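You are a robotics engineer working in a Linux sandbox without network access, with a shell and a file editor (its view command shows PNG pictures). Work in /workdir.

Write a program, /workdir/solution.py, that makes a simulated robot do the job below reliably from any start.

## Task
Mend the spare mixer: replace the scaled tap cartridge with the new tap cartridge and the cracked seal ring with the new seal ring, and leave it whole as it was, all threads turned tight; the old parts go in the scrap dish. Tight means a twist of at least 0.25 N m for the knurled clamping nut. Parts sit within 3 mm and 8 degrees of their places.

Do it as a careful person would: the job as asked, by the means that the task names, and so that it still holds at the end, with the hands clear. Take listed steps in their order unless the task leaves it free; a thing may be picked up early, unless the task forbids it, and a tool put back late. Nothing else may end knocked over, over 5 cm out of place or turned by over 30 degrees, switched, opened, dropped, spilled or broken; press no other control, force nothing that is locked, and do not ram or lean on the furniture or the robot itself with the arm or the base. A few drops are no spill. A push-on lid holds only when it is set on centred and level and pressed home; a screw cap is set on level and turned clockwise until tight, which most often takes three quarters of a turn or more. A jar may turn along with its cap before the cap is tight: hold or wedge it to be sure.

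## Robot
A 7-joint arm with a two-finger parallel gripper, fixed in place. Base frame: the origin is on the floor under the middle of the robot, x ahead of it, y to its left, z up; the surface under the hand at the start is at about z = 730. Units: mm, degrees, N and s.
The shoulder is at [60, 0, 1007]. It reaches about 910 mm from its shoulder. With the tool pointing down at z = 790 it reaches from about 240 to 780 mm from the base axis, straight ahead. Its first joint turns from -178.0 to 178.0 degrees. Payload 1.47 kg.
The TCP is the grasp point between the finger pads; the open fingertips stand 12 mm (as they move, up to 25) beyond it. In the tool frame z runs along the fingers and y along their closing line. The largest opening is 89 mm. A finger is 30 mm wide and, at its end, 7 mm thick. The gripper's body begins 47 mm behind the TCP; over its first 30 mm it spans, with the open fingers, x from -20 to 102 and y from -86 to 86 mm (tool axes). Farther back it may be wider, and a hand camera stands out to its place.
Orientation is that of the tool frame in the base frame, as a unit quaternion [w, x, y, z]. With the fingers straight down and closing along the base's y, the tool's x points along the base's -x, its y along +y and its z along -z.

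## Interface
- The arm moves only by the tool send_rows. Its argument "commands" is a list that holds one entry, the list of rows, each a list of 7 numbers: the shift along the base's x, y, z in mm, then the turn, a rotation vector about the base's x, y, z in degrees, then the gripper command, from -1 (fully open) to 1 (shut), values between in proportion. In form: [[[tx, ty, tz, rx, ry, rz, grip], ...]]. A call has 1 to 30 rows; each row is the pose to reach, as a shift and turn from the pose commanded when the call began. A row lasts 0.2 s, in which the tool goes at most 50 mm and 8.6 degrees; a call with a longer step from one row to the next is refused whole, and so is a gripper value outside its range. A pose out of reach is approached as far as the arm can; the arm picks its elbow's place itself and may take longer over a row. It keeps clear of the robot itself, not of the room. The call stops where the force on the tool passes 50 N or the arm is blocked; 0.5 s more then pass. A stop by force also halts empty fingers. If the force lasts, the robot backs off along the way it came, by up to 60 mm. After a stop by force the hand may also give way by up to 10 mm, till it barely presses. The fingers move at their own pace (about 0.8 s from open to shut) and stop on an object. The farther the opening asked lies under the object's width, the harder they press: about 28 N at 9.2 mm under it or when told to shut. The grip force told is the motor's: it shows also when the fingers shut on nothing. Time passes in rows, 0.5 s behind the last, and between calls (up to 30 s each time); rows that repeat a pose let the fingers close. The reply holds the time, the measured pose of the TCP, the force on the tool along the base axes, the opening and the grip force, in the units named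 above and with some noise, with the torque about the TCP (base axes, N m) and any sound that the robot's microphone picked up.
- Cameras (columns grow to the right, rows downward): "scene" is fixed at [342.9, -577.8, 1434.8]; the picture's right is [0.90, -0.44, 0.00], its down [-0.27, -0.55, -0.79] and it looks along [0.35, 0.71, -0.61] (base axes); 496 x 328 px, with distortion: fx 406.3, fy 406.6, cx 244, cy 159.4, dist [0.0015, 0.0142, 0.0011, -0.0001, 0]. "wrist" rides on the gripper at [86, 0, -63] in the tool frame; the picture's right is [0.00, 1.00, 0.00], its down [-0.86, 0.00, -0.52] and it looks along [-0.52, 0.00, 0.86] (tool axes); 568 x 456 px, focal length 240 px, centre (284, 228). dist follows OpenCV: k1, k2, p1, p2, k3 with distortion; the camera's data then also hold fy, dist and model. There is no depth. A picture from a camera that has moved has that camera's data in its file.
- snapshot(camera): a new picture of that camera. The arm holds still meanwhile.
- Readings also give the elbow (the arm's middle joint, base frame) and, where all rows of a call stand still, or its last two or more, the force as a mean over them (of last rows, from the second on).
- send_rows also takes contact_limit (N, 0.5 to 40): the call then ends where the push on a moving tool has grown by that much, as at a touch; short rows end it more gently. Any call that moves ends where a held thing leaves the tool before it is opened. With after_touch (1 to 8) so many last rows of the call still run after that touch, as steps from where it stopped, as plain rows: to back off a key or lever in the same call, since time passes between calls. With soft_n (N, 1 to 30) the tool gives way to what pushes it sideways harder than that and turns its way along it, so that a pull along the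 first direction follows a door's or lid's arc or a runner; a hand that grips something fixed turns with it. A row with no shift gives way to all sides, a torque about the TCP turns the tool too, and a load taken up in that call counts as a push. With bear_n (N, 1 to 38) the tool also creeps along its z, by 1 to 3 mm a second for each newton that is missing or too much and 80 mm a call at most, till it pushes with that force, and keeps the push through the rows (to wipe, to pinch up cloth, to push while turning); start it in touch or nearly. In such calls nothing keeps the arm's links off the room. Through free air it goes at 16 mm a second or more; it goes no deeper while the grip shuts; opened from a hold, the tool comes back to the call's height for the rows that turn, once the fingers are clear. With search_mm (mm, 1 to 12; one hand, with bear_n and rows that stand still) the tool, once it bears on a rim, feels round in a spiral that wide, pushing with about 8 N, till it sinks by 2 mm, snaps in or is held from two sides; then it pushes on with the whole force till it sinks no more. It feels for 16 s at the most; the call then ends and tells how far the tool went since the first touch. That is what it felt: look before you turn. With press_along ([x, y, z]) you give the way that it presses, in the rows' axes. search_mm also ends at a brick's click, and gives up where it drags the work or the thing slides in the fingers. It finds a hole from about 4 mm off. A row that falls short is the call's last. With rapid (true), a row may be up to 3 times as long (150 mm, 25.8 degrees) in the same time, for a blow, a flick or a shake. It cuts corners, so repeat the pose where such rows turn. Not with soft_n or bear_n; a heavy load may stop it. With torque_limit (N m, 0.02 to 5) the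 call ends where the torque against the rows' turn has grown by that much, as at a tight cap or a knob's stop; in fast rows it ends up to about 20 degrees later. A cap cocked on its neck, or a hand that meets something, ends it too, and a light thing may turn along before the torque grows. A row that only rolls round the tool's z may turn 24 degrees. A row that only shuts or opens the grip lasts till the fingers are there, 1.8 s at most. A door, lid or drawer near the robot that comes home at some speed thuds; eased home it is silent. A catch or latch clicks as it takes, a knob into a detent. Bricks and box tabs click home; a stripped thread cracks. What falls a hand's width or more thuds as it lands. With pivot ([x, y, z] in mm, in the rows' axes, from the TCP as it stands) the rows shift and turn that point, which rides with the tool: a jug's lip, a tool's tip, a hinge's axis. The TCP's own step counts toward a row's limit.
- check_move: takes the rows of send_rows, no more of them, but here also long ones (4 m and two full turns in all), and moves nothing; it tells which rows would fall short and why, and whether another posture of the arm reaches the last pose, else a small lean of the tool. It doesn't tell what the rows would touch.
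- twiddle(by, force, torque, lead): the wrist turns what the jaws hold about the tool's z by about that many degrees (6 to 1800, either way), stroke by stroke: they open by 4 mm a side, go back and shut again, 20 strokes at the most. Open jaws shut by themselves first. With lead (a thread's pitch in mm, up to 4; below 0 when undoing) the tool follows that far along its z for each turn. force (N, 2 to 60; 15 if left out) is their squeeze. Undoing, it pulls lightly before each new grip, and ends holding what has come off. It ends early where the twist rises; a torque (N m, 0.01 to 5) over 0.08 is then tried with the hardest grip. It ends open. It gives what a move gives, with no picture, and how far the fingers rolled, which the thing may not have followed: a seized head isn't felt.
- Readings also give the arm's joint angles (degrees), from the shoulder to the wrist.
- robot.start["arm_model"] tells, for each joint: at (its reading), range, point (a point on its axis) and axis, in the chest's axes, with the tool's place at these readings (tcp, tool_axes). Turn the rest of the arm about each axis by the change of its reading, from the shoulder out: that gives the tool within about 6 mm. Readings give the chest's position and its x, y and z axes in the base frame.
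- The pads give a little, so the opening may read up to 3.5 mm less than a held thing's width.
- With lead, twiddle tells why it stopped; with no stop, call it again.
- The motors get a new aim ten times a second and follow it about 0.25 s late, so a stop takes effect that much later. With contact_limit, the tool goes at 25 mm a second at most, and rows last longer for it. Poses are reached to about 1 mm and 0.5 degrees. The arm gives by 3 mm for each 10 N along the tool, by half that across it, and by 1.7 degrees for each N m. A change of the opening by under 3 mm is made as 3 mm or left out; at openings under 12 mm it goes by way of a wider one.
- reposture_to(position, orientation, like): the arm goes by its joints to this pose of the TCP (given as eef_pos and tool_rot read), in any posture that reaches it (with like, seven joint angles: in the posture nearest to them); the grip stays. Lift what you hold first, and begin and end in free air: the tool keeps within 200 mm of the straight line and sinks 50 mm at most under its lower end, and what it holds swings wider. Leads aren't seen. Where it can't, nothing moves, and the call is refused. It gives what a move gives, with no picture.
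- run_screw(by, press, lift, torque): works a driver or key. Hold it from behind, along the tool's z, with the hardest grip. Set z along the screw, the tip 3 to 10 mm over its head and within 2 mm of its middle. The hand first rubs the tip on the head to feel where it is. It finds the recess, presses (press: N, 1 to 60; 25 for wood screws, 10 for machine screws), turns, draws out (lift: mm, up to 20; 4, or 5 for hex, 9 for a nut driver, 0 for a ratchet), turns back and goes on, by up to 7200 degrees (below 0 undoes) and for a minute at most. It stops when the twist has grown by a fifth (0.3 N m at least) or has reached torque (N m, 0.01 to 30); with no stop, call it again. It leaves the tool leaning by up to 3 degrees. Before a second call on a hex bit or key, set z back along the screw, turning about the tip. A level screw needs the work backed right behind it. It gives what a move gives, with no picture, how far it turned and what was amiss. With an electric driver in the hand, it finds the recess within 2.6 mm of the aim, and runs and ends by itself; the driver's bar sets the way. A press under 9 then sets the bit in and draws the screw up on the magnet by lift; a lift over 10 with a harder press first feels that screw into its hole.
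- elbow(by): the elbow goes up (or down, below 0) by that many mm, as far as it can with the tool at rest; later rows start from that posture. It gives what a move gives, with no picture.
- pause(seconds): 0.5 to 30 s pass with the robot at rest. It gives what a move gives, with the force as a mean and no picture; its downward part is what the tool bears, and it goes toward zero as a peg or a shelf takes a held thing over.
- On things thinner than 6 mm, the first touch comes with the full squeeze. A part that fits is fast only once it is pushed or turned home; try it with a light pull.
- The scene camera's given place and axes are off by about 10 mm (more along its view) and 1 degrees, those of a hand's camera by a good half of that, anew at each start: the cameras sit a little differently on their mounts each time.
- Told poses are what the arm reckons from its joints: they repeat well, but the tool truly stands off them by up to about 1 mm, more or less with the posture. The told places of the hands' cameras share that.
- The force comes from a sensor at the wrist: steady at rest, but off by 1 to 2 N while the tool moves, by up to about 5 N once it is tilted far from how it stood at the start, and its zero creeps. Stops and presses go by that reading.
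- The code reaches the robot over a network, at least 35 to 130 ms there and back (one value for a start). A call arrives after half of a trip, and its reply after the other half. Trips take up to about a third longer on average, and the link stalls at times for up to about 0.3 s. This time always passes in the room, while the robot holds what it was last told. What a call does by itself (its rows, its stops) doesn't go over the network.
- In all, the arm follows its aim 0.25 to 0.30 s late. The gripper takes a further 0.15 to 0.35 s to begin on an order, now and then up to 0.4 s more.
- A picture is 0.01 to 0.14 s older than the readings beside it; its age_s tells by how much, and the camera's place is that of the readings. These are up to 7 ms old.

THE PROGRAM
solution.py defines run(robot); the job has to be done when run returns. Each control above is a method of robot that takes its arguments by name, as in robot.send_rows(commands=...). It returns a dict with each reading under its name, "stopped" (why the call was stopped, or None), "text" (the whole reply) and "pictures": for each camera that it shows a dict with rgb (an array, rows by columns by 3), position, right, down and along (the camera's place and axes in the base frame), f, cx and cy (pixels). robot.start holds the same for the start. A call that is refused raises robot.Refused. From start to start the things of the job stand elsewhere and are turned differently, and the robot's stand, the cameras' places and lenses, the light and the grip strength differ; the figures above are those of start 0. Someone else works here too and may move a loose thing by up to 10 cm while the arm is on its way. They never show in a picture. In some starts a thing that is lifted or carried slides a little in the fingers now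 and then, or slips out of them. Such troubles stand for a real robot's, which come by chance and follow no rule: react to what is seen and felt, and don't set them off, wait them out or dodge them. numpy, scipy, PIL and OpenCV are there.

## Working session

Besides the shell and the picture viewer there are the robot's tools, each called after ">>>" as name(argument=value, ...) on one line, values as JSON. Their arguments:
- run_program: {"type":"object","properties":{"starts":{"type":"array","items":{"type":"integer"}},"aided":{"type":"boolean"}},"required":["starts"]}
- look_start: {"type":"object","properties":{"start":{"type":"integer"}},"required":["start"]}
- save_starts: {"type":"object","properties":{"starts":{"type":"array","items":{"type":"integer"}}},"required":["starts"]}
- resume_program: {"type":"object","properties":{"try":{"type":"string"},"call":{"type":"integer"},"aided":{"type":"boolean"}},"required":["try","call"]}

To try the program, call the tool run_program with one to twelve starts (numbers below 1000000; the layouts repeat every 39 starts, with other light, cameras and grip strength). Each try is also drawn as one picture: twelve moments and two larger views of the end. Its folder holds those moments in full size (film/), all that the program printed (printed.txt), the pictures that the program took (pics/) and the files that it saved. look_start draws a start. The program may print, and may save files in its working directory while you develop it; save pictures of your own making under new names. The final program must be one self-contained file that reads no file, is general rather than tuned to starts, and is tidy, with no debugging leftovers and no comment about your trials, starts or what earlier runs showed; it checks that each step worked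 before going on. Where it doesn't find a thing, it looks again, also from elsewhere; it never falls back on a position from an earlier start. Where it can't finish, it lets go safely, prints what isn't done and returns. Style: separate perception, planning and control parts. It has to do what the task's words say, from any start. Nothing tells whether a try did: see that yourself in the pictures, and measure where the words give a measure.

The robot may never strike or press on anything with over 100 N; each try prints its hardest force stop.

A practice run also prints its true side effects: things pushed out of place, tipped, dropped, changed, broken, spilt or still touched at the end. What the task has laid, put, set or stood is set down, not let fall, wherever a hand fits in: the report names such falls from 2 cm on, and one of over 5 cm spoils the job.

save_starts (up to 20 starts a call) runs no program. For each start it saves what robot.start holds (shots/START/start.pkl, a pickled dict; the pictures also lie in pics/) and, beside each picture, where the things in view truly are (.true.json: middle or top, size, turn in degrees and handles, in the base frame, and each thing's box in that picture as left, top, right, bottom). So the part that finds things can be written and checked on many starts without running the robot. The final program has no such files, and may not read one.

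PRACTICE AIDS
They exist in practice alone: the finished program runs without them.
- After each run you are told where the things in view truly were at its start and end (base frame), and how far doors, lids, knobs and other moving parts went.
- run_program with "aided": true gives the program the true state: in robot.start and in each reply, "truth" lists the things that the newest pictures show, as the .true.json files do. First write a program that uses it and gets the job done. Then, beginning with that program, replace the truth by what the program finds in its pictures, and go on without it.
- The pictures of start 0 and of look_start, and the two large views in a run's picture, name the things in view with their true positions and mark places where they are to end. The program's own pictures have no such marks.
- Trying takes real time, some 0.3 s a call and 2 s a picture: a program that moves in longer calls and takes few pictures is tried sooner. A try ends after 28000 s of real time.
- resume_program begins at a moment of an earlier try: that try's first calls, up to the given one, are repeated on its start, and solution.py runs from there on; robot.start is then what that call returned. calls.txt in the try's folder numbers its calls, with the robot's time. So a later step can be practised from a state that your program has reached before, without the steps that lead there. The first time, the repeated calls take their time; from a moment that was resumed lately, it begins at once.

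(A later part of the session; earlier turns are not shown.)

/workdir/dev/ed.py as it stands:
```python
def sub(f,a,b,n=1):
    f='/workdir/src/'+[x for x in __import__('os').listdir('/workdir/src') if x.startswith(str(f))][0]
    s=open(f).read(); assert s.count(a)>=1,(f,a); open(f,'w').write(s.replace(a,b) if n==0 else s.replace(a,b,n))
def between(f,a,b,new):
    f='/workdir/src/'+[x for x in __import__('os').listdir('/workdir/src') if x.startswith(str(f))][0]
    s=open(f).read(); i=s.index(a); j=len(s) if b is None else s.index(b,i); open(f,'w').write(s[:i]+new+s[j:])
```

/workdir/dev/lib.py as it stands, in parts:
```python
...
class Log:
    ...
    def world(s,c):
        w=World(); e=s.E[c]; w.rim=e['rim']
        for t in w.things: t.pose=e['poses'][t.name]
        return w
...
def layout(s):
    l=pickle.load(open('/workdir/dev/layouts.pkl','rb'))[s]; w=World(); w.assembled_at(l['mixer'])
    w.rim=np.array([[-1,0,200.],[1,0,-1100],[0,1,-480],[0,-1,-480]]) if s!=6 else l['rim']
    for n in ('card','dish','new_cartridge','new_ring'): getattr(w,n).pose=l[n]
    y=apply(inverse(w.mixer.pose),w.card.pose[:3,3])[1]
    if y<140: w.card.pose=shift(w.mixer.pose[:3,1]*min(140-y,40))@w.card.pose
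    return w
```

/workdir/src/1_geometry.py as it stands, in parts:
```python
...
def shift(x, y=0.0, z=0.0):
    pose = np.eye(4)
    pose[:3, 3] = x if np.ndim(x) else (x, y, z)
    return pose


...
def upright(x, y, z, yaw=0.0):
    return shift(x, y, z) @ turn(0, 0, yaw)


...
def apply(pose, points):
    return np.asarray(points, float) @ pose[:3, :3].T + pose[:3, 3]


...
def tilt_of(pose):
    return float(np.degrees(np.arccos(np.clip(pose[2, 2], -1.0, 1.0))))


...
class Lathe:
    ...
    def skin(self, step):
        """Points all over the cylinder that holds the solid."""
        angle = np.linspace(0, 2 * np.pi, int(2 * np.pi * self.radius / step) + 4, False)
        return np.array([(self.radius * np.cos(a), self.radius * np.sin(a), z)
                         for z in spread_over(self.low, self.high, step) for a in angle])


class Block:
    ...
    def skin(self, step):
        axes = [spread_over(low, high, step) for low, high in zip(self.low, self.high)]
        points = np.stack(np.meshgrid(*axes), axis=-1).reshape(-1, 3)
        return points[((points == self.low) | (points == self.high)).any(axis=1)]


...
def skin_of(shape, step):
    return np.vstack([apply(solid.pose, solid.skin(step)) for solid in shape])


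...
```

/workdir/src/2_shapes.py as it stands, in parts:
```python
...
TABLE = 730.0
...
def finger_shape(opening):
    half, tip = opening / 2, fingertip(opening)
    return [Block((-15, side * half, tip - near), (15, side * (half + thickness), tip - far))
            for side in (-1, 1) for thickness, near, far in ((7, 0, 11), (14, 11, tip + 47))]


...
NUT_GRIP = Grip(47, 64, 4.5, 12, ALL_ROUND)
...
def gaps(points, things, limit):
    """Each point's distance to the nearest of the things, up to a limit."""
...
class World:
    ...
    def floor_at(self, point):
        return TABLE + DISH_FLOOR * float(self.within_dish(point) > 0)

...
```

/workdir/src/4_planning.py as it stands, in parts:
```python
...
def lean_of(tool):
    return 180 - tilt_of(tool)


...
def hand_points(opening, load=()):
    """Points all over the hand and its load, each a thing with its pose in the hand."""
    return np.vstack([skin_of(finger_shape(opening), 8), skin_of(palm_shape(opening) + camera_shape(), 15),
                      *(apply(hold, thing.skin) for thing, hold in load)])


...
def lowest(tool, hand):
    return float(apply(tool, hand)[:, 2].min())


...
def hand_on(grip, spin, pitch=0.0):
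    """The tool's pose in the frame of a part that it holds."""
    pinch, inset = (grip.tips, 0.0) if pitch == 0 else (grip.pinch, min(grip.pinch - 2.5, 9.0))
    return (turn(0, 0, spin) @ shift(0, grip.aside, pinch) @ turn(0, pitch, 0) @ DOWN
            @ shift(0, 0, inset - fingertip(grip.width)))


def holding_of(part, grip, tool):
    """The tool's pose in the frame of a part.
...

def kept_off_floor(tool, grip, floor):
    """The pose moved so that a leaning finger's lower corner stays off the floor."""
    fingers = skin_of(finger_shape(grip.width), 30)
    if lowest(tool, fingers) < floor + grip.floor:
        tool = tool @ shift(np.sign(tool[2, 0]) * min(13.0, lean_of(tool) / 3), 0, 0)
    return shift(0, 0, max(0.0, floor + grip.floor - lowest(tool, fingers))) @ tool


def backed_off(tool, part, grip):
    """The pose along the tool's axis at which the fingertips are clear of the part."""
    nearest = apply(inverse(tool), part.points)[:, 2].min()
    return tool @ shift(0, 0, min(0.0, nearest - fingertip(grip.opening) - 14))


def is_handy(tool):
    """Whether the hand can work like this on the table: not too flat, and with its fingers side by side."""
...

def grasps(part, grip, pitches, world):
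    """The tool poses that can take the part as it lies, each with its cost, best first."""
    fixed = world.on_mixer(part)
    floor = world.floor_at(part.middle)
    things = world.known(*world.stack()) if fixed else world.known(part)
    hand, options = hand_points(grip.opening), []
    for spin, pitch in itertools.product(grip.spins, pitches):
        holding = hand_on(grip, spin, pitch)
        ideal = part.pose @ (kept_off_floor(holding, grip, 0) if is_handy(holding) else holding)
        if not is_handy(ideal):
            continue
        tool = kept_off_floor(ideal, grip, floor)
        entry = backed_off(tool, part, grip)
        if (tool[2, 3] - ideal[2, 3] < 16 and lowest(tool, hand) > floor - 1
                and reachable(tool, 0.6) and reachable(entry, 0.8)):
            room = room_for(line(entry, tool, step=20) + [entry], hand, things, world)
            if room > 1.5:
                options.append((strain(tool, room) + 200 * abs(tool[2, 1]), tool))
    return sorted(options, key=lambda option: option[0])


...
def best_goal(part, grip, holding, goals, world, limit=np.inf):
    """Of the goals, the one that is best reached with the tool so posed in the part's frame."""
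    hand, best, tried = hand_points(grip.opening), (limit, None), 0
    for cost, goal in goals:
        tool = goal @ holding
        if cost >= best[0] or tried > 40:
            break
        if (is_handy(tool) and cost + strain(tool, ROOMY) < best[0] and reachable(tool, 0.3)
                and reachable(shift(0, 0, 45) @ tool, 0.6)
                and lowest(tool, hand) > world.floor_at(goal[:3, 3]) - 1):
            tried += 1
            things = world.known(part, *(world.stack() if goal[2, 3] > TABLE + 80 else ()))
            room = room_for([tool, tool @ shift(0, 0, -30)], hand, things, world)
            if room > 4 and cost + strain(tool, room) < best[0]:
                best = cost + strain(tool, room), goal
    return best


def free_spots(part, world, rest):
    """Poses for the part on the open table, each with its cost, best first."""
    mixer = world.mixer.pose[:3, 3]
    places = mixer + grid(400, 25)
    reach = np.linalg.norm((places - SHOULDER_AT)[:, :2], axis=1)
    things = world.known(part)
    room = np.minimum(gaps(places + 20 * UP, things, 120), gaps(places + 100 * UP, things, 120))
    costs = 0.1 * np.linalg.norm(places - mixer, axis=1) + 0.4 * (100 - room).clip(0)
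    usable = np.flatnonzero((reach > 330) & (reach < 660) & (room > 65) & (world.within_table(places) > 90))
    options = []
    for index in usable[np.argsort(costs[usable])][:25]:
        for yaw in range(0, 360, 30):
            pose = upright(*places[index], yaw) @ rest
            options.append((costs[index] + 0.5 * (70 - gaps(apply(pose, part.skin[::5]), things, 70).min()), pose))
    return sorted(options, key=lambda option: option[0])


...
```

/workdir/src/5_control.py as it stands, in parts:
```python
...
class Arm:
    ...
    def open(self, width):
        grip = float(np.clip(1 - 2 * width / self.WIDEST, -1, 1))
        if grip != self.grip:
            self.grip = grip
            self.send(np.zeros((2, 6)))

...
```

```bash
cd /workdir && cat src/3_perception.py
```

```text
# =====================================================================================
# Perception
# =====================================================================================

ON_TABLE = (4, 4, 0, 0, 0, 5)
ON_AXIS = (0.7, 0.7, 3, 0.5, 0.5, 4)
ANYHOW = (2, 2, 2, 4, 4, 4)
IN_HAND = (1, 0.2, 1, 0.2, 3, 2)
LIKELY, SURE, PLAIN = 0.2, 0.25, 0.4

Sighting = namedtuple("Sighting", "pose score")


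def ramp(values, low, high):
    return ((values - low) / (high - low)).clip(0, 1)


def slopes_of(image):
    smooth = cv2.GaussianBlur(image, (0, 0), 0.8)
    return [np.atleast_3d(cv2.Sobel(smooth, cv2.CV_32F, *order, scale=0.125))
            for order in ((1, 0), (0, 1))]


def bearing_of(across, down, faint):
    """The edges' direction as a doubled angle, of length one where they are far from faint."""
    peak = cv2.dilate((across ** 2 + down ** 2).sum(axis=2), np.ones((3, 3), np.uint8))
    double = np.dstack([(across ** 2 - down ** 2).sum(axis=2), 2 * (across * down).sum(axis=2)])
    return double / (peak + faint ** 2)[..., None]


def read_at(image, pixels):
    """The picture's values at an array of pixels, interpolated."""
    flat = pixels.reshape(-1, 2)
    padded = np.zeros(((len(flat) // 1024 + 1) * 1024, 2), np.float32)
    padded[:len(flat)] = flat
    values = cv2.remap(image, padded.reshape(-1, 1024, 2), None, cv2.INTER_LINEAR)
    return values.reshape(len(padded), -1)[:len(flat)].reshape(pixels.shape[:-1] + image.shape[2:])


class View:
    """A picture with its camera's pose, prepared for finding edges and colours."""

    def __init__(self, picture, camera, hand, table_colour):
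        """The hand lists the shapes, with their poses, that come along with the camera."""
        self.camera, self.hand = camera, hand
        self.focal, self.centre = picture["f"], np.array([picture["cx"], picture["cy"]])
        rgb = np.asarray(picture["rgb"]).astype(np.float32)
        self.size = np.array(rgb.shape[1::-1])
        scaled = rgb / np.float32(table_colour * np.median(rgb.mean(axis=2)) / table_colour.mean())
        red, green, blue = cv2.split(scaled)
        self.slopes = slopes_of(cv2.merge([(red + green + blue) / 3, 0.9 * (blue - red),
                                           0.9 * (green - (red + blue) / 2)]))
        energy = sum(slope ** 2 for slope in self.slopes).sum(axis=2)
        self.faint = 3.0 * float(np.sqrt(np.percentile(energy, 30)))
        red, green, blue = cv2.split(np.log(cv2.GaussianBlur(scaled, (0, 0), 0.7) + 0.07))
        self.light, self.blueness, self.redness = (red + green + blue) / 3, blue - red, red - green
        self.fields = {}

    @property
    def eye(self):
        return self.camera[:3, 3]

    def project(self, points):
        local = (points - self.eye) @ self.camera[:3, :3]
        return self.centre + self.focal * local[..., :2] / np.maximum(local[..., 2:], 1.0)

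    def shows(self, points, margin=4):
        pixels = self.project(points)
        ahead = (points - self.eye) @ self.camera[:3, 2] > 20
        return ahead & ((pixels > margin) & (pixels < self.size - 1 - margin)).all(axis=-1)

    def on_plane(self, pixels, z):
        """The points at this height that the pixels show."""
        rays = np.c_[(pixels - self.centre) / self.focal, np.ones(len(pixels))] @ self.camera[:3, :3].T
        return self.eye + rays * (z - self.eye[2]) / np.minimum(rays[:, 2:], -1e-3)

    def pixel_size(self, point):
        return np.linalg.norm(point - self.eye) / self.focal

    def paint(self, colour):
        """How much each pixel looks like this colour, from 0 to 1; shadows do not count."""
        if colour not in self.fields:
            self.fields[colour] = self.measure(colour)
        return self.fields[colour]

    def measure(self, colour):
        if colour == "blue":
            return ramp(self.blueness, 0.3, 0.6)
        if colour == "red":
            return ramp(self.redness, 0.4, 0.75)
        if colour == "brass":
            return ramp(-self.blueness, 0.25, 0.55) * (1 - self.paint("red"))
        if colour == "grey":
            return ramp(cv2.GaussianBlur(self.blueness, (0, 0), 1.0), 0.05, 0.13)
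        if colour == "dark":
            surround = cv2.morphologyEx(self.light, cv2.MORPH_CLOSE, np.ones((25, 25), np.uint8))
            return ramp(surround - self.light, 0.2, 0.7) * (1 - self.paint("blue"))
        if colour == "plain":
            return np.maximum(self.paint("grey"), self.paint("dark")) * (1 - self.paint("blue"))
        tint = [cv2.GaussianBlur(part, (0, 0), 2.0) for part in (self.blueness, self.redness)]
        return 1 - ramp(np.hypot(*tint), 0.06, 0.11)

    def spots(self, colour, z, others):
        """The points at this height that show the colour, but for those behind the others."""
        points = self.on_plane(2 * np.argwhere(self.paint(colour)[::2, ::2] > 0.5)[:, ::-1], z)
        points = points[np.hypot(points[:, 0], points[:, 1]) < 1200]
        return points[~hidden_by([*self.hand, *others], points, self.eye)]

    def outline(self, shape, pose, others, spacing=3.0):
        """A shape's edge points in this picture (in the shape's frame) and their normals."""
        step = spacing * self.pixel_size(pose[:3, 3])
        nearby = [other for other in self.hand if other[0] is not shape]
        points, tangents = visible_edges(shape, pose, self.eye, step, [*nearby, *others])
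        shown = self.shows(apply(pose, points))
        points, tangents = points[shown], tangents[shown]
        along = unit(self.project(apply(pose, points + 0.2 * tangents))
                     - self.project(apply(pose, points)))
        return points, along[:, ::-1] * (1, -1)

    def agreement(self, pixels, normals, blur):
        """How well the picture's edges run as the given ones do, from -1 to 1 for each pixel."""
        if blur not in self.fields:
            field = bearing_of(*self.slopes, self.faint)
            self.fields[blur] = cv2.GaussianBlur(field, (0, 0), blur).astype(np.float32)
        double = np.c_[normals[:, 0] ** 2 - normals[:, 1] ** 2, 2 * normals[:, 0] * normals[:, 1]]
        return (read_at(self.fields[blur], pixels) * double).sum(axis=-1)

    def nearest_edges(self, pixels, normals, reach):
        """How far along each normal the likeliest edge lies, and how sure that edge is."""
        offsets = np.arange(-reach - 0.5, reach + 0.51, 0.5)
        spots = pixels[:, None] + offsets[:, None] * normals[:, None]
        side = normals[:, None, ::-1] * (1, -1)
        slope = sum(read_at(part, spots + aside * side) * normals[:, None, axis, None]
                    for axis, part in enumerate(self.slopes) for aside in (-1.0, 0.0, 1.0))
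        strength = np.linalg.norm(slope, axis=2) / 3
        before, here, after = strength[:, :-2], strength[:, 1:-1], strength[:, 2:]
        merit = np.sqrt(here) * np.exp(-0.5 * (offsets[1:-1] / reach) ** 2)
        merit *= (here >= before) & (here > after)
        best = np.arange(len(pixels)), merit.argmax(axis=1)
        before, here, after = before[best], here[best], after[best]
        fine = 0.25 * (after - before) / np.maximum(2 * here - before - after, 1e-9)
        sure = here ** 2 / (here ** 2 + self.faint ** 2) * (merit[best] > 0)
        return offsets[1:-1][best[1]] + fine.clip(-0.5, 0.5), sure


class Camera:
    """The hand's camera: makes views of its pictures and learns how it sits on the hand."""

    def __init__(self, picture, tool):
        """It starts from a picture in which the table lies under the hand."""
        told = shift(np.asarray(picture["position"]))
        axes = np.column_stack([picture[axis] for axis in ("right", "down", "along")])
        told[:3, :3] = Rotation.from_matrix(axes).as_matrix()
        self.mount = self.told_mount = inverse(tool) @ told
        rgb = np.asarray(picture["rgb"])
        rows, columns = rgb.shape[:2]
        patch = rgb[rows // 4:rows // 2, columns // 3:2 * columns // 3]
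        self.table_colour = np.median(cv2.blur(patch.astype(np.float32), (5, 5)), axis=(0, 1))

    def view(self, picture, tool, opening, load=()):
        hand = [(blind_shape(opening), tool),
                *((thing.shape, tool @ hold) for thing, hold in load)]
        return View(picture, tool @ self.mount, hand, self.table_colour)

    def calibrate(self, shape, guess, views):
        """Fit a fixed shape and the camera's mount at once, and give the shape's pose."""
        pose, correction = fit(shape, guess, views, (8, 8, 0, 0, 0, 4), (), guess, (8, 8, 8, 1, 1, 1))
        self.mount = self.mount @ correction
        return pose


def grid(reach, step):
    """Level shifts that cover a square."""
    steps = spread_over(-reach, reach, step)
    return np.array([(x, y, 0.0) for x in steps for y in steps])


def best_slide(view, pixels, normals, reach):
    """The shift of an outline, within so many pixels, that lays it best on the picture's edges."""
    slides = grid(reach, 1.0)[:, :2]
    score = view.agreement(pixels + slides[:, None], normals, 1.2).mean(axis=1)
    return slides[(score * (1 - 0.15 * (slides ** 2).sum(axis=1) / reach ** 2)).argmax()]


def nudged(pose, change):
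    return pose @ shift(change[:3]) @ turn(change[3:])


def fit(shape, guess, views, spread, others, frame, mount=None):
    """Lay a shape's edges on the pictures, and give its pose and a correction of the cameras.

    Spread is how far the guess may be off along and about the axes of the frame.  With such a
    spread for the mount, the views' cameras are corrected as well.
    """
    prior = 1.0 / np.maximum(np.r_[spread, np.zeros(6) if mount is None else mount], 1e-5) ** 2
    cameras = [view.camera for view in views]
    state, pose = np.zeros(12), guess
    for stage, reach in enumerate((4.0, 3.0, 2.5, 2.0, 1.5)):
        sliding = mount is not None and stage == 0
        matches = []
        for view in views:
            points, normals = view.outline(shape, pose, others)
            if len(points) >= 6:
                pixels = view.project(apply(pose, points))
                pixels += best_slide(view, pixels, normals, 16) if sliding else 0
                offsets, sure = view.nearest_edges(pixels, normals, reach)
                matches.append((view, points, normals, (pixels * normals).sum(axis=1) + offsets, sure))
        if not matches:
            break
        for width in (30.0, 4.0, 2.0) if sliding else (0.6 * reach,) * 3:
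            rows, misses, weights = (np.concatenate(part) for part in zip(
                *(linearise(nudged(frame, state[:6]), pose, *match) for match in matches)))
            weights = weights / (1 + (misses / width) ** 2) ** 2
            normal = rows.T @ (rows * weights[:, None])
            state -= np.linalg.solve(normal + np.diag(prior), rows.T @ (weights * misses) + prior * state)
            pose = nudged(frame, state[:6]) @ inverse(frame) @ guess
            if mount is not None:
                for view, camera in zip(views, cameras):
                    view.camera = nudged(camera, state[6:])
    return pose, nudged(np.eye(4), state[6:])


def linearise(frame, pose, view, points, normals, targets, sure):
    """How far the edge points miss their edges, and how that changes with shape and camera."""
    world = apply(pose, points)
    local = apply(inverse(view.camera), world)
    pull = np.c_[normals, -(normals * local[:, :2]).sum(axis=1) / local[:, 2]] * view.focal / local[:, 2:]
    framed = pull @ view.camera[:3, :3].T @ frame[:3, :3]
    rows = np.c_[framed, np.radians(np.cross(apply(inverse(frame), world), framed)),
                 -pull, -np.radians(np.cross(local, pull))]
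    return rows, (view.project(world) * normals).sum(axis=1) - targets, sure


def filling(thing, pose, views, others, shifts=np.zeros((1, 3))):
    """How much of the thing's face shows its colour, for each of the shifts."""
    total, count = np.full(len(shifts), 0.5), 1
    for view in views if len(thing.face) else ():
        points = apply(pose, thing.face)
        points = points[view.shows(points) & ~hidden_by([(thing.shape, pose), *view.hand, *others], points, view.eye)]
        total += read_at(view.paint(thing.colour), view.project(points + shifts[:, None])).sum(axis=1)
        count += len(points)
    return total / count


def likeness(thing, pose, views, others, shifts=np.zeros((1, 3)), blur=0.5, spacing=3.0):
    """How well the pictures show the thing at this pose, for each of the shifts: 1 at best."""
    total, count = np.zeros(len(shifts)), 0
    for view in views:
        points, normals = view.outline(thing.shape, pose, others, spacing)
        pixels = view.project(apply(pose, points) + shifts[:, None])
        total += view.agreement(pixels, normals, blur).sum(axis=1)
        count += len(points)
    return total / (count + 50 / spacing) * ramp(filling(thing, pose, views, others, shifts), 0.1, 0.5)


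def fitted_poses(thing, guesses, shifts, spread, views, others, axes=np.eye(4)):
    """Slide each guess to where it is likeliest and fit the best few; give their likenesses and poses."""
    slid, fitted = [], []
    for guess in guesses:
        scores = likeness(thing, guess, views, others, shifts, 1.2, max(4.0, thing.radius / 20))
        slid.append(Sighting(shift(shifts[scores.argmax()]) @ guess, scores.max()))
    for guess, _ in sorted(slid, key=lambda seen: -seen.score)[:5]:
        frame = shift(apply(guess, thing.centre) - axes[:3, 3]) @ axes
        pose, _ = fit(thing.shape, guess, views, spread, others, frame)
        fitted.append(Sighting(pose, likeness(thing, pose, views, others)[0]))
    return fitted


def best_of(sightings):
    return max(sightings, key=lambda seen: seen.score, default=Sighting(None, -1.0))


def poses_on_table(thing, guesses, reach, views, world):
    """Sightings of a thing that lies within this reach of one of the guesses."""
    size = min((view.pixel_size(guess[:3, 3]) for view in views for guess in guesses), default=1.0)
    shifts = grid(reach, max(1.5 * size, reach / 20))
    return [seen for seen in fitted_poses(thing, guesses, shifts, ON_TABLE, views, world.around(thing))
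            if thing is world.card or world.has_room(thing, seen.pose)]


def patches(points, size):
    """The middles of the largest clusters among points on the table."""
    cell = 5.0
    edges = np.arange(-1200, 1201, cell)
    counts = np.histogram2d(points[:, 0], points[:, 1], (edges, edges))[0]
    density = cv2.GaussianBlur(counts, (0, 0), 0.6 * size / cell)
    peaks = np.argwhere((density == cv2.dilate(density, np.ones((5, 5), np.uint8))) & (density > 0.01))
    peaks = peaks[np.argsort(-density[tuple(peaks.T)])][:8]
    return [np.r_[edges[peak] + cell / 2, TABLE] for peak in peaks]


def in_sight(thing, pose, views, others):
    """The largest share of a thing at this pose that a picture has in full sight."""
    points = apply(pose, thing.skin[::3])
    return max(np.mean(view.shows(points) & ~hidden_by([*view.hand, *others], points, view.eye)) for view in views)


def search_table(thing, views, world):
    """The best sighting of a thing wherever the pictures show its colour; it most likely stands upright."""
    others, size = world.around(thing), min(thing.radius, 55)
    spots = np.vstack([view.spots(thing.colour, TABLE + min(thing.centre[2], 25), others) for view in views])
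    places = [(*place[:2], TABLE if thing is world.dish else world.floor_at(place))
              for place in patches(spots[world.within_table(spots) > 10], size)]
    sightings = []
    for rest in (thing.standing, *thing.tumbled):
        poses = [upright(*place, yaw) @ rest for place in places for yaw in thing.yaws(rest)]
        for pose, score in poses_on_table(thing, poses, size, views, world):
            odds = ramp(in_sight(thing, pose, views, others), 0.2, 0.6) * (1.0 if rest is thing.standing else 0.9)
            sightings.append(Sighting(pose, score * odds))
    return best_of(sightings)


def locate(thing, views, world):
    """A sighting of a loose thing: where it is thought to be, or else anywhere; None if it does not show."""
    near = best_of([])
    if thing.pose is not None and not world.on_mixer(thing):
        guesses = [turned_about(thing.pose, thing.middle, (0, 0, yaw))
                   for yaw in thing.yaws(thing.pose) if abs(yaw) <= 40]
        near = best_of(poses_on_table(thing, guesses, 8, views, world))
    far = near if near.score >= PLAIN else search_table(thing, views, world)
    if far.score >= max(SURE, near.score + 0.08):
        return far
    return near if near.score >= LIKELY else None


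def showing_through(part, pose, views, things):
    """How well the pictures show those edges of the things that the part would hide at this pose."""
    scores = [np.zeros(20)]
    for view, thing in itertools.product(views, things):
        others = [(other.shape, other.pose) for other in things if other is not thing]
        points, normals = view.outline(thing.shape, thing.pose, others)
        points = apply(thing.pose, points)
        behind = hidden_by([(part.shape, pose)], points, view.eye)
        scores.append(view.agreement(view.project(points[behind]), normals[behind], 0.5))
    return max(0.0, float(np.concatenate(scores).mean()))


def pose_on_mixer(part, yaw, views, world):
    """The best sighting of a part that rests somehow on top of the mixer, turned by about this yaw."""
    middle = world.seat(part)[:3, 3] + part.centre[2] * UP
    leans = [0 * UP] + [tilt * level(way) for tilt in (12, 24, 36) for way in range(0, 360, 30)]
    guesses = [shift(middle) @ turn(lean) @ upright(0, 0, -part.centre[2], yaw + more)
               for lean in leans for more in ((0,) if part.round else (-20, 0, 20))]
    aside = np.arange(-9, 9.1, 1.5)
    shifts = lattice(aside, aside, np.arange(0, max(168 - part.seat, 25), 1.5))
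    stack = [thing for thing in world.stack() if thing is not part]
    return best_of(Sighting(pose, score - 0.5 * showing_through(part, pose, views, stack))
                   for pose, score in fitted_poses(part, guesses, shifts, ANYHOW, views, world.around(part)))


def held_pose(part, tool, hold, view, others):
    """A sighting of a held part: as it was taken, unless it has plainly slid in the fingers."""
    guesses = [tool @ turned_about(hold, (0, 0, 15), (0, tilt, 0)) for tilt in range(-30, 31, 5)]
    shifts = lattice(spread_over(-5, 5, 0.8), (0,), spread_over(-8, 13, 0.8)) @ tool[:3, :3].T
    slid = best_of(fitted_poses(part, guesses, shifts, IN_HAND, [view], others, tool))
    kept = likeness(part, tool @ hold, [view], others, grid(0.7, 0.7) @ view.camera[:3, :3].T).max()
    return slid if slid.score > max(SURE, kept + 0.12) else Sighting(tool @ hold, kept)


def search_card(views, world):
    """Look for the card, which faces the robot from somewhere behind the mixer."""
    mixer = world.mixer.pose[:3, 3]
    ahead = upright(*mixer, heading(mixer))
    poses = [ahead @ upright(130, aside, 0, yaw) for aside in (-200, 0, 200) for yaw in range(-45, 46, 4)]
    return best_of(poses_on_table(world.card, poses, 110, views, world))


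def table_rim(views):
    """The table's outline, as the lines of the hull round what is seen of it."""
    corners = []
    for view in views:
        bare = cv2.erode((view.paint("table") > 0.5).astype(np.uint8), np.ones((5, 5), np.uint8))
        outlines = cv2.findContours(bare, cv2.RETR_EXTERNAL, cv2.CHAIN_APPROX_NONE)[0]
        if outlines:
            corners.append(view.on_plane(max(outlines, key=cv2.contourArea)[:, 0], TABLE)[:, :2])
    return ConvexHull(np.vstack(corners)).equations


def rib_contrast(pose, views, others):
    """How plainly a blue cartridge's pale rib shows where this pose has it; None if that side is not seen."""
    rib, contrasts = heading(-pose[:3, 1]), []
    points = np.array([pose[:3, 3] + radius * level(rib + aside) + UP * z
                       for aside, radius in ((-20, 17.3), (0, 19.0), (20, 17.3)) for z in (29, 32, 35, 37)])
    for view in views:
        if (abs(wrap(rib - heading(view.eye - pose[:3, 3]))) < 55 and view.shows(points).all()
                and not hidden_by([*view.hand, *others], points, view.eye).any()):
            one, middle, other = read_at(view.blueness, view.project(points)).reshape(3, -1).mean(axis=1)
            contrasts.append(min(one, other) - middle)
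    return max(contrasts, default=None)


def keyed_pose(cartridge, views, others):
    """A standing cartridge's pose with its rib where it shows, or else out of sight; and how plainly it shows."""
    def merit(pose):
        contrast = rib_contrast(pose, views, others)
        return (0.25 if contrast is None else contrast) + 2 * likeness(cartridge, pose, views, others)[0]
    guess = max((cartridge.pose @ turn(0, 0, side + more) for side in SIDES for more in range(-16, 17, 4)), key=merit)
    return Sighting(fit(cartridge.shape, guess, views, ON_TABLE, others, guess)[0],
                    rib_contrast(guess, views, others) or 0.0)


def ring_is_seated(mixer, views):
    """Whether the top of the mixer's brass neck shows all round, and something else right under it."""
    bare, covered = [], []
    for view in views:
        towards = heading(view.eye - mixer.pose[:3, 3])
        upper, lower = (view.project(np.array([[mixer.pose[:3, 3] + 20 * level(towards + aside) + UP * z
                                                for z in heights] for aside in range(-45, 46, 15)]))
                        for heights in ((113.5, 115, 116.5), (104, 105.5, 107)))
        darker = ramp(read_at(view.light, upper).mean(axis=1) - read_at(view.light, lower).mean(axis=1), 0.25, 0.6)
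        bare.append(read_at(view.paint("brass"), upper).mean())
        covered.append(np.maximum(darker, 1 - read_at(view.paint("brass"), lower).mean(axis=1)).mean())
    return min(bare) > 0.8 and min(covered) > 0.6


def evenness(ring, pose, views, others, shifts):
    """How nearly a ring would be of one colour at this pose, for each of the shifts: 1 at best."""
    skin = apply(pose, circles((22, 0), (23.6, 2), (23.6, 6), (22, 8), (20.4, 2), (20.4, 6)))
    spreads = []
    for view in views:
        points = skin[view.shows(skin) & ~hidden_by([(ring.shape, pose), *view.hand, *others], skin, view.eye)]
        if len(points):
            pixels = view.project(points + shifts[:, None])
            colours = np.stack([read_at(part, pixels) for part in (view.light, view.blueness, view.redness)], -1)
            offsets = (colours - np.median(colours, axis=1, keepdims=True)) * (1, 2, 2)
            spreads.append(np.linalg.norm(offsets, axis=2).clip(0, 0.7).mean(axis=1))
    return np.exp(-2 * np.mean(spreads, axis=0)) if spreads else 0.0


def ring_on(cartridge, ring, perches, expected, views, others):
    """The best sighting of a ring on one of its perches; it may be expected to hang in some direction."""
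    aside = (-1.5, -0.5, 0.5, 1.5)
    shifts, best = lattice(aside, aside, (-2, -1, 0, 1, 2)), (-np.inf, None)
    for perch in perches:
        for direction in range(0, 360, 10) if perch.aside else (0,):
            pose = perched(cartridge, direction, perch)
            scores = likeness(ring, pose, views, others, shifts)
            merits = scores * evenness(ring, pose, views, others, shifts) * perch.odds
            if expected is not None and perch.tilt:
                merits *= 0.9 + 0.1 * np.cos(np.radians(direction - expected))
            if merits.max() > best[0]:
                best = merits.max(), Sighting(shift(shifts[merits.argmax()]) @ pose, scores[merits.argmax()])
    return best[1]
```

```bash
cd /workdir && cat dev/lib.py dev/ed.py dev/debug.py && cat > /tmp/d1.py <<'E'
exec(open('/workdir/dev/lib.py').read())
w=layout(0)
for name in ('nut','dome','new_cartridge'):
  part=getattr(w,name); keep=part.pose
  for yaw in (90,):
    part.pose=None
    goals=free_spots(part,w,part.standing)
    part.pose=upright(*goals[0][1][:3,3],yaw)@part.tumbled[0]
    g=part.grips[0]
    for c,t in grasps(part,g,g.moving,w):
        h=holding_of(part,g,t)
        hand=hand_points(g.opening)
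        print(name,'cost %.0f lean %.0f camz %.2f low %.0f -> lean %.0f low %.1f'%(c,lean_of(t),t[2,0],lowest(t,hand)-TABLE,lean_of(goals[0][1]@h),lowest(goals[0][1]@h,hand)-TABLE), best_goal(part,g,h,goals,w)[0]) if abs(t[2,1])<0.05 else 0
  part.pose=keep
E
python3 /tmp/d1.py
```

```text
import glob,pickle,os,sys,json,time
import numpy as np,cv2
np.set_printoptions(precision=2,suppress=True,linewidth=200,legacy="1.25")
for _f in sorted(glob.glob('/workdir/src/[0-7]_*.py')): exec(compile(open(_f).read(),_f,'exec'))
class Log:
    def __init__(s,run):
        s.dir=f'/workdir/runs/{run}' if '_start' in run else glob.glob(f'/workdir/runs/{run}*')[0]; L=pickle.load(open(s.dir+'/log.pkl','rb'))
        P=sorted(glob.glob(s.dir+'/pics/*_wrist.png'),key=lambda p:int(os.path.basename(p).split('_')[0]))
        s.E={}
        for e,p in zip(L,P): e['png']=p; s.E[e['call']]=e
        s.final=L[-1]['mount']
    def world(s,c):
        w=World(); e=s.E[c]; w.rim=e['rim']
        for t in w.things: t.pose=e['poses'][t.name]
        return w
    def view(s,c,w=None,mount=None):
        e=s.E[c]; d=json.load(open(e['png'][:-3]+'json')); d['rgb']=cv2.imread(e['png'])[:,:,::-1]
        cam=Camera.__new__(Camera); cam.mount=s.final if mount is None else mount; cam.table_colour=e['table']
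        w=w or s.world(c); by={t.name:t for t in w.things}
        v=cam.view(d,e['tool'],e['opening'],[(by[n],h) for n,h in e['load']]); v.rgb=d['rgb']; v.name=f"{os.path.basename(s.dir)}:{c}"; v.tool=e['tool']; v.truth=e['truth']; v.index=c
        v.load=[(by[n],h) for n,h in e['load']]
        return v
def bright(rgb):
    im=rgb.astype(np.float32); im=im/np.percentile(im,97)
    return np.clip(im**0.7*235,0,255).astype(np.uint8)[:,:,::-1]
def draw(v,items,centre=None,half=80,k=3,others=()):
    if centre is None: x0=y0=0; size=(int(568*k),int(456*k))
    else: x0,y0=np.round(v.project(np.array(centre,float))).astype(int)-half; size=(int(2*half*k),)*2
    im=cv2.warpAffine(bright(v.rgb),np.array([[k,0,-x0*k],[0,k,-y0*k]],float),size,flags=cv2.INTER_CUBIC)
    for i,(sh,po) in enumerate(items):
        P,N=v.outline(sh,po,[it for j,it in enumerate(items) if j!=i]+list(others),4)
        for u in v.project(apply(po,P)):
            cv2.circle(im,tuple(np.round((u-[x0,y0])*k*16).astype(int)),int(8+2*k),(0,255,0),-1,cv2.LINE_AA,4)
    cv2.putText(im,v.name,(4,14),0,0.45,(0,255,255),1)
    return im
def sheet(ims,cols,out='/workdir/tmp/m.png'):
    ims=list(ims); h=max(i.shape[0] for i in ims); w=max(i.shape[1] for i in ims)
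    ims=[cv2.copyMakeBorder(i,0,h-i.shape[0],0,w-i.shape[1],0) for i in ims]
    while len(ims)%cols: ims.append(ims[0]*0)
    cv2.imwrite(out,np.vstack([np.hstack(ims[r:r+cols]) for r in range(0,len(ims),cols)]))
NAMES = {"handle": "tap handle", "dome cover": "dome cover", "clamping nut": "knurled clamping nut", "cracked ring": "cracked seal ring",
         "new ring": "new seal ring", "scaled cartridge": "scaled tap cartridge", "new cartridge": "new tap cartridge", "scrap dish": "scrap dish"}
def true_pose(t,truth):
    r=truth.get(NAMES.get(t.name))
    if not r or r.get('tilt',0)>2: return None
    if t.name=='scrap dish':
        c=r.get('top',r.get('centre')); return upright(c[0],c[1],730,r['yaw'])
    return shift(np.array(r['centre'],float))@turn(0,0,r['yaw'])@shift(-t.centre)
def layout(s):
    l=pickle.load(open('/workdir/dev/layouts.pkl','rb'))[s]; w=World(); w.assembled_at(l['mixer'])
    w.rim=np.array([[-1,0,200.],[1,0,-1100],[0,1,-480],[0,-1,-480]]) if s!=6 else l['rim']
    for n in ('card','dish','new_cartridge','new_ring'): getattr(w,n).pose=l[n]
    y=apply(inverse(w.mixer.pose),w.card.pose[:3,3])[1]
    if y<140: w.card.pose=shift(w.mixer.pose[:3,1]*min(140-y,40))@w.card.pose
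    return w
def sub(f,a,b,n=1):
    f='/workdir/src/'+[x for x in __import__('os').listdir('/workdir/src') if x.startswith(str(f))][0]
    s=open(f).read(); assert s.count(a)>=1,(f,a); open(f,'w').write(s.replace(a,b) if n==0 else s.replace(a,b,n))
def between(f,a,b,new):
    f='/workdir/src/'+[x for x in __import__('os').listdir('/workdir/src') if x.startswith(str(f))][0]
    s=open(f).read(); i=s.index(a); j=len(s) if b is None else s.index(b,i); open(f,'w').write(s[:i]+new+s[j:])


# ---------------- development overlay ----------------
import pickle, time, traceback
STRESS, SEED = 0, 0
np.set_printoptions(precision=1, suppress=True, linewidth=220)
NAMES = {"handle": "tap handle", "dome cover": "dome cover", "clamping nut": "knurled clamping nut", "cracked ring": "cracked seal ring",
         "new ring": "new seal ring", "scaled cartridge": "scaled tap cartridge", "new cartridge": "new tap cartridge", "scrap dish": "scrap dish"}
DBG = dict(calls=0, truth={}, pics=0, depth=0, log=[], t0=time.process_time())
TRACE = open('trace.txt', 'w')
def say(*a): print(f"{DBG['calls']:4d}", " " * DBG['depth'], *a, file=TRACE, flush=True)
class Spy:
    def __init__(s, r):
        s.r, s.start, s.Refused = r, r.start, r.Refused
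        s.see(r.start); s.rng = np.random.default_rng(int(np.asarray(r.start['pictures']['wrist']['rgb']).sum()) + SEED)
    def see(s, reply):
        if reply.get('pictures'):
            DBG['truth'] = {t['name']: t for t in reply.get('truth') or []}
    def __getattr__(s, name):
        def call(**k):
            load = 'job' in DBG and DBG['job'].fitter.load
            if (STRESS and name == 'send_rows' and load and not set(k) - {'commands'} and k['commands'][0][0][6] == 1
                    and np.linalg.norm(k['commands'][0][-1][:3]) > 10 and s.rng.random() < STRESS and DBG.get('drops', 0) < 5):
                DBG['drops'] = DBG.get('drops', 0) + 1
                rows = k['commands'][0]; rows = rows[:s.rng.integers(1, len(rows) + 1)]
                w = s.r.send_rows(commands=[rows])['width']
                s.r.send_rows(commands=[[[0] * 6 + [1 - 2 * (w + 7) / 89]] * 3])
                reply = dict(s.r.send_rows(commands=[[[0] * 6 + [1]] * 2])); DBG['calls'] += 3
                reply['stopped'] = 'left the tool'; say('INDUCED DROP', [t.name for t in load], np.array(reply['eef_pos']), 'w', reply['width'])
                return reply
            reply = getattr(s.r, name)(**k); DBG['calls'] += 1; s.see(reply)
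            if name != 'snapshot':
                ex = [l.split('; the commanded')[0].replace('the force on the tool changed by as much as was asked', 'touch') for l in reply['text'].split('\n') if l.split(':')[0] not in ('time_s', 'eef_pos', 'tool_rot', 'contact_force', 'wrist_torque', 'width', 'gripper_force', 'elbow', 'chest position', 'chest axes', 'joint angles', 'mean force', 'stops so far') and not l.startswith('joints allow')]
                if ex: say('  *', name, {a: b for a, b in k.items() if a != 'commands'}, np.array(reply['eef_pos']), 'F', np.array(reply['contact_force']), 'w', reply['width'], 'j7 %.0f' % reply['joint angles'][6], ' | '.join(ex)[:200])
            return reply
        return call
def truth_of(thing):
    for n, t in DBG['truth'].items():
        if n == NAMES.get(thing.name) or (thing.name == 'clamping nut' and 'nut' in n): return t
def versus(thing, pose):
    if pose is None: return 'none'
    mid = apply(pose, thing.centre); s = f"{mid} yaw {heading(pose[:3, 0]):.0f} tilt {tilt_of(pose):.0f}"
    t = truth_of(thing)
    if t:
        c = np.array(t.get('centre', t.get('top'))); e = mid - c
        if thing.name == 'scrap dish': e[2] = 0
        s += f" | err {e} truth yaw {t['yaw']:.0f} tilt {t.get('tilt')}" + (' BADEST' if np.linalg.norm(e) > 3 else '')
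    return s
def trace(cls, name, after=None, before=None):
    old = getattr(cls, name)
    def new(self, *a, **k):
        if before is not False: say(name, *[x.name for x in a if isinstance(x, Thing)])
        DBG['depth'] += 1
        try: r = old(self, *a, **k)
        except Trouble as e:
            if not getattr(e, 'told', 0): say('TROUBLE', type(e).__name__, e, 'at', self.arm.tool[:3, 3], 'w', self.arm.width); e.told = 1
            raise
        finally: DBG['depth'] -= 1
        if after: after(self, r, *a)
        return r
    setattr(cls, name, new)
def wrapf(name, after):
    old = globals()[name]
    def new(*a, **k):
        t = time.process_time(); r = old(*a, **k); after(r, time.process_time() - t, *a); return r
    globals()[name] = new
_view = Camera.view
def view(self, picture, tool, opening, load=()):
    v = _view(self, picture, tool, opening, load); v.index = DBG['calls']
    w = DBG['job'].world
    DBG['log'].append(dict(call=DBG['calls'], tool=tool, opening=opening, mount=self.mount, table=self.table_colour, load=[(t.name, h) for t, h in load],
                           poses={t.name: t.pose for t in w.things}, truth=DBG['truth'], rim=w.rim))
    pickle.dump(DBG['log'], open('log.pkl', 'wb'))
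    return v
Camera.view = view
SC = []
wrapf('poses_on_table', lambda r, t, *a: SC.append('%.2f' % best_of(r).score))
def said_locate(r, t, thing, views, world):
    say('locate', thing.name, [v.index for v in views], '/'.join(SC), versus(thing, r and r.pose), '%.1fs' % t); SC.clear()
wrapf('locate', said_locate)
wrapf('search_card', lambda r, t, *a: (say('card', SC, apply(r[0], (62.8, 0, 134)), '%.0f' % heading(r[0][:3, 0]), '%.1fs' % t), SC.clear()))
wrapf('ring_on', lambda r, t, c, ring, perches, expected, views, o: say('ring on', ring.name, [v.index for v in views], '%.2f' % r.score, 'dir %.0f exp' % heading(r.pose[:3, 2]), expected and round(expected), 'z %.0f' % (r.pose - c)[2, 3], versus(ring, r.pose)))
wrapf('pose_on_mixer', lambda r, t, part, yaw, views, w: say('on mixer', part.name, [v.index for v in views], '%.2f' % r.score, versus(part, r.pose).replace('BADEST', 'bad'), '%.1fs' % t))
wrapf('held_pose', lambda r, t, part, tool, hold, view, others: say('hold', 'SLID %s' % (inverse(tool) @ r.pose - hold)[:3, 3] if apart(r.pose, tool @ hold) > 0.01 else 'kept', '%.2f' % r.score, versus(part, r.pose)))
wrapf('ring_is_seated', lambda r, t, *a: say('ring seated', r, [(n[:3], np.array(x['centre']), x['tilt']) for n, x in DBG['truth'].items() if 'ring' in n and x['centre'][2] > 800]))
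wrapf('keyed_pose', lambda r, t, c, views, o: say('rib %.2f at %.0f' % (r.score, heading(r.pose[:3, 0])), len(views)))
wrapf('transfer', lambda r, t, *a: say('transfer', None if r is None else f"w {r[0].width} lean {lean_of(r[1]):.0f} roll {posture(r[1]).roll:.0f}", '%.1fs' % t))
trace(Fitter, 'survey', lambda s, r: say('mixer', s.world.mixer.pose[:3, 3], '%.1f' % heading(s.world.mixer.pose[:3, 0]), 'mount', s.camera.mount[:3, 3]))
trace(Fitter, 'grasp', lambda s, r, *a: say(' held w', s.arm.width, s.arm.tool[:3, 3], 'lean %.0f j7 %.0f/%.0f' % (lean_of(s.arm.tool), s.arm.roll, posture(s.arm.tool).roll)))
trace(Fitter, 'find_rib', lambda s, r, c: say(' rib', versus(c, c.pose)))
trace(Fitter, 'lower_onto', lambda s, r, tool, *a: say(' lowered', r, (s.arm.tool - tool)[:3, 3]))
for n in ('take', 'put', 'found_on_cartridge', 'found_by_mixer', 'lead_down', 'review', 'set_on', 'let_go', 'hop_down'): trace(Fitter, n)
trace(Fitter, 'key_in', lambda s, r, *a: say(' keyed', (s.arm.tool - a[0])[:3, 3]))
trace(Fitter, 'confirmed', lambda s, r, t, seen: seen and (say(' confirmed', r, '/'.join(SC), versus(t, t.pose if r else None)), SC.clear()), before=False)
trace(Job, 'tighten', lambda s, r: say(' turned', round(r)))
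for n in ('go', 'find'): trace(Fitter, n, before=False)
for n in ('take_off', 'take_out_old_parts', 'scrap_old_parts', 'insert', 'fit_ring', 'fit_nut', 'press_on', 'check_dish', 'check_mixer', 'stand_back', 'shift_aside', 'scrap'): trace(Job, n)
_init = Job.__init__
def init(self, robot):
    DBG['job'] = self; _init(self, robot)
Job.__init__ = init
_run = run
def run(robot):
    try: _run(Spy(robot))
    except Exception: print('CRASH', traceback.format_exc()[-600:]); say('CRASH', traceback.format_exc())
    import resource
    say('cpu %.0f s, mem %.0f MB' % (time.process_time() - DBG['t0'], resource.getrusage(resource.RUSAGE_SELF).ru_maxrss / 1024))
nut cost 1 lean 0 camz 0.00 low 18 -> lean 90 low -46.0 inf
nut cost 3 lean 0 camz 0.00 low 18 -> lean 90 low -100.0 inf
nut cost 7 lean 15 camz -0.26 low 14 -> lean 75 low -18.4 inf
nut cost 8 lean 15 camz -0.26 low 14 -> lean 105 low -126.5 inf
nut cost 9 lean 15 camz 0.26 low 14 -> lean 105 low -106.8 inf
nut cost 11 lean 15 camz 0.26 low 14 -> lean 75 low -75.4 inf
nut cost 12 lean 30 camz -0.50 low 9 -> lean 60 low -1.3 inf
nut cost 13 lean 30 camz -0.50 low 11 -> lean 120 low -176.5 inf
nut cost 16 lean 30 camz 0.50 low 11 -> lean 120 low -176.1 inf
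nut cost 17 lean 30 camz 0.50 low 9 -> lean 60 low -42.3 inf
nut cost 18 lean 45 camz -0.71 low 1 -> lean 45 low -2.7 inf
nut cost 18 lean 45 camz -0.71 low 1 -> lean 135 low -232.8 inf
nut cost 23 lean 45 camz 0.71 low 9 -> lean 135 low -232.5 inf
nut cost 24 lean 45 camz 0.71 low 9 -> lean 45 low -10.5 inf
nut cost 30 lean 60 camz 0.87 low 10 -> lean 30 low -1.7 inf
nut cost 30 lean 60 camz 0.87 low 8 -> lean 150 low -272.2 inf
dome cost 1 lean 0 camz 0.00 low 22 -> lean 90 low -42.0 inf
dome cost 3 lean 0 camz 0.00 low 22 -> lean 90 low -96.0 inf
dome cost 7 lean 15 camz -0.26 low 18 -> lean 75 low -14.6 inf
dome cost 8 lean 15 camz -0.26 low 18 -> lean 105 low -122.3 inf
dome cost 9 lean 15 camz 0.26 low 18 -> lean 105 low -102.6 inf
dome cost 11 lean 15 camz 0.26 low 18 -> lean 75 low -71.7 inf
dome cost 12 lean 30 camz -0.50 low 9 -> lean 60 low 11.9 46.07456951537819
dome cost 13 lean 30 camz -0.50 low 15 -> lean 120 low -172.0 inf
dome cost 16 lean 30 camz 0.50 low 15 -> lean 120 low -171.6 inf
dome cost 17 lean 30 camz 0.50 low 9 -> lean 60 low -30.1 inf
dome cost 18 lean 45 camz -0.71 low 3 -> lean 45 low 2.1 39.54333373497654
dome cost 18 lean 45 camz -0.71 low 3 -> lean 135 low -228.2 inf
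dome cost 23 lean 45 camz 0.71 low 13 -> lean 135 low -227.8 inf
dome cost 24 lean 45 camz 0.71 low 13 -> lean 45 low -7.1 inf
dome cost 30 lean 60 camz 0.87 low 14 -> lean 30 low 2.9 28.08163121243651
dome cost 30 lean 60 camz 0.87 low 11 -> lean 150 low -267.4 inf
new_cartridge cost 0 lean 0 camz 0.00 low 11 -> lean 90 low -88.0 inf
new_cartridge cost 6 lean 15 camz -0.26 low 7 -> lean 105 low -114.8 inf
new_cartridge cost 12 lean 30 camz -0.50 low 9 -> lean 120 low -156.4 inf
new_cartridge cost 32 lean 0 camz 0.00 low 11 -> lean 90 low -34.0 inf
new_cartridge cost 39 lean 15 camz 0.26 low 7 -> lean 105 low -95.2 inf
```

```bash
cd /workdir && cat > /tmp/d1.py <<'E'
exec(open('/workdir/dev/lib.py').read())
w=layout(0); part=w.nut; g=NUT_GRIP
for p in (30,-30,45,-45,60,-60):
    h=hand_on(g,0,p); k=kept_off_floor(h,g,0); hand=hand_points(g.opening); P=apply(k,hand); i=P[:,2].argmin()
    print(p,h[:3,3],k[:3,3],P[i],hand[i])
part.pose=None
goals=free_spots(part,w,part.standing); print(goals[0][1], part.standing)
part.pose=upright(*goals[0][1][:3,3],90)@part.tumbled[0]
for c,t in grasps(part,g,(60,),w):
    h=holding_of(part,g,t); print(c,h[:3,3],h[:3,2],lowest(h,hand))
E
python3 /tmp/d1.py
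```

```text
30 [ 7.09  0.   24.28] [-1.57  0.   29.57] [  1.43 -39.     4.77] [-15.   -39.    19.98]
-30 [-7.09  0.   24.28] [ 1.57  0.   29.57] [ -1.43 -39.     4.77] [ 15.   -39.    19.98]
45 [10.03  0.   22.03] [ 0.83  0.   31.22] [ -2.69 -39.     6.48] [-15.   -39.    19.98]
-45 [-10.03   0.    22.03] [-0.83  0.   31.22] [-126.7   -16.     -1.31] [112. -16. -66.]
60 [12.28  0.   19.09] [ 5.78  0.   30.35] [ -4.02 -39.     7.37] [-15.   -39.    19.98]
-60 [-12.28   0.    19.09] [-5.78  0.   30.35] [-118.94  -16.    -33.65] [112. -16. -66.]
[[  1.   0.   0. 540.]
 [  0.   1.   0. 158.]
 [  0.   0.   1. 730.]
 [  0.   0.   0.   1.]] [[1. 0. 0. 0.]
 [0. 1. 0. 0.]
 [0. 0. 1. 0.]
 [0. 0. 0. 1.]]
12.46469065586573 [10.78 -0.   21.69] [-0.87  0.   -0.5 ] -1.2923048454132626
65.17034336616592 [13.44  0.57 20.76] [-0.87  0.   -0.5 ] -2.2235541451423906
65.93356159130494 [13.44 -0.57 20.76] [-0.87  0.   -0.5 ] -2.2235541451424155
```

```bash
cd /workdir && cat > /tmp/e6.py <<'E'
exec(open('/workdir/dev/ed.py').read())
between(4,'def kept_off_floor','def backed_off','''def kept_off_floor(tool, grip, floor):
    """The pose moved so that a leaning finger's lower corner stays off the floor: aside first, and then up."""
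    fingers = skin_of(finger_shape(grip.width), 30)
    lacking = max(0.0, floor + grip.floor - lowest(tool, fingers))
    aside = min(lacking / max(abs(tool[2, 0]), 0.1), lean_of(tool) / 3, 13.0)
    tool = tool @ shift(np.sign(tool[2, 0]) * aside, 0, 0)
    return shift(0, 0, max(0.0, floor + grip.floor - lowest(tool, fingers))) @ tool


def clears_floor(tool, hand, floor):
    """Whether the hand stays off the floor, with room to spare behind the fingers."""
    return (apply(tool, hand)[:, 2] - 8 * (hand[:, 2] < -30)).min() > floor - 1


''')
sub(4,'''tool[2, 3] - ideal[2, 3] < 16 and lowest(tool, hand) > floor - 1
''','''tool[2, 3] - ideal[2, 3] < 16 and clears_floor(tool, hand, floor)
''')
sub(4,'''                and lowest(tool, hand) > world.floor_at(goal[:3, 3]) - 1):''','''                and clears_floor(tool, hand, world.floor_at(goal[:3, 3]))):''')
sub(4,'''def grasps(part, grip, pitches, world):''','''def grasps(part, grip, pitches, world):''')
sub(4,'''            options.append((costs[index] + 0.5 * (70 - gaps(apply(pose, part.skin[::5]), things, 70).min()), pose))
    return sorted(options, key=lambda option: option[0])
''','''            if can_be_righted(part, pose, world):
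                options.append((costs[index] + 0.5 * (70 - gaps(apply(pose, part.skin[::5]), things, 70).min()), pose))
    return sorted(options, key=lambda option: option[0])


def can_be_righted(part, pose, world):
    """Whether a part that lies like this is upright, or can be taken so as to turn it a quarter towards that."""
    tilt, grip = tilt_of(pose), part.grips[0]
    if tilt < 30:
        return True
    trial, pitch = copy.copy(part), 60 if tilt < 135 else 120
    trial.pose = pose
    ...
''')
E
echo
```

```text
(no output)
```

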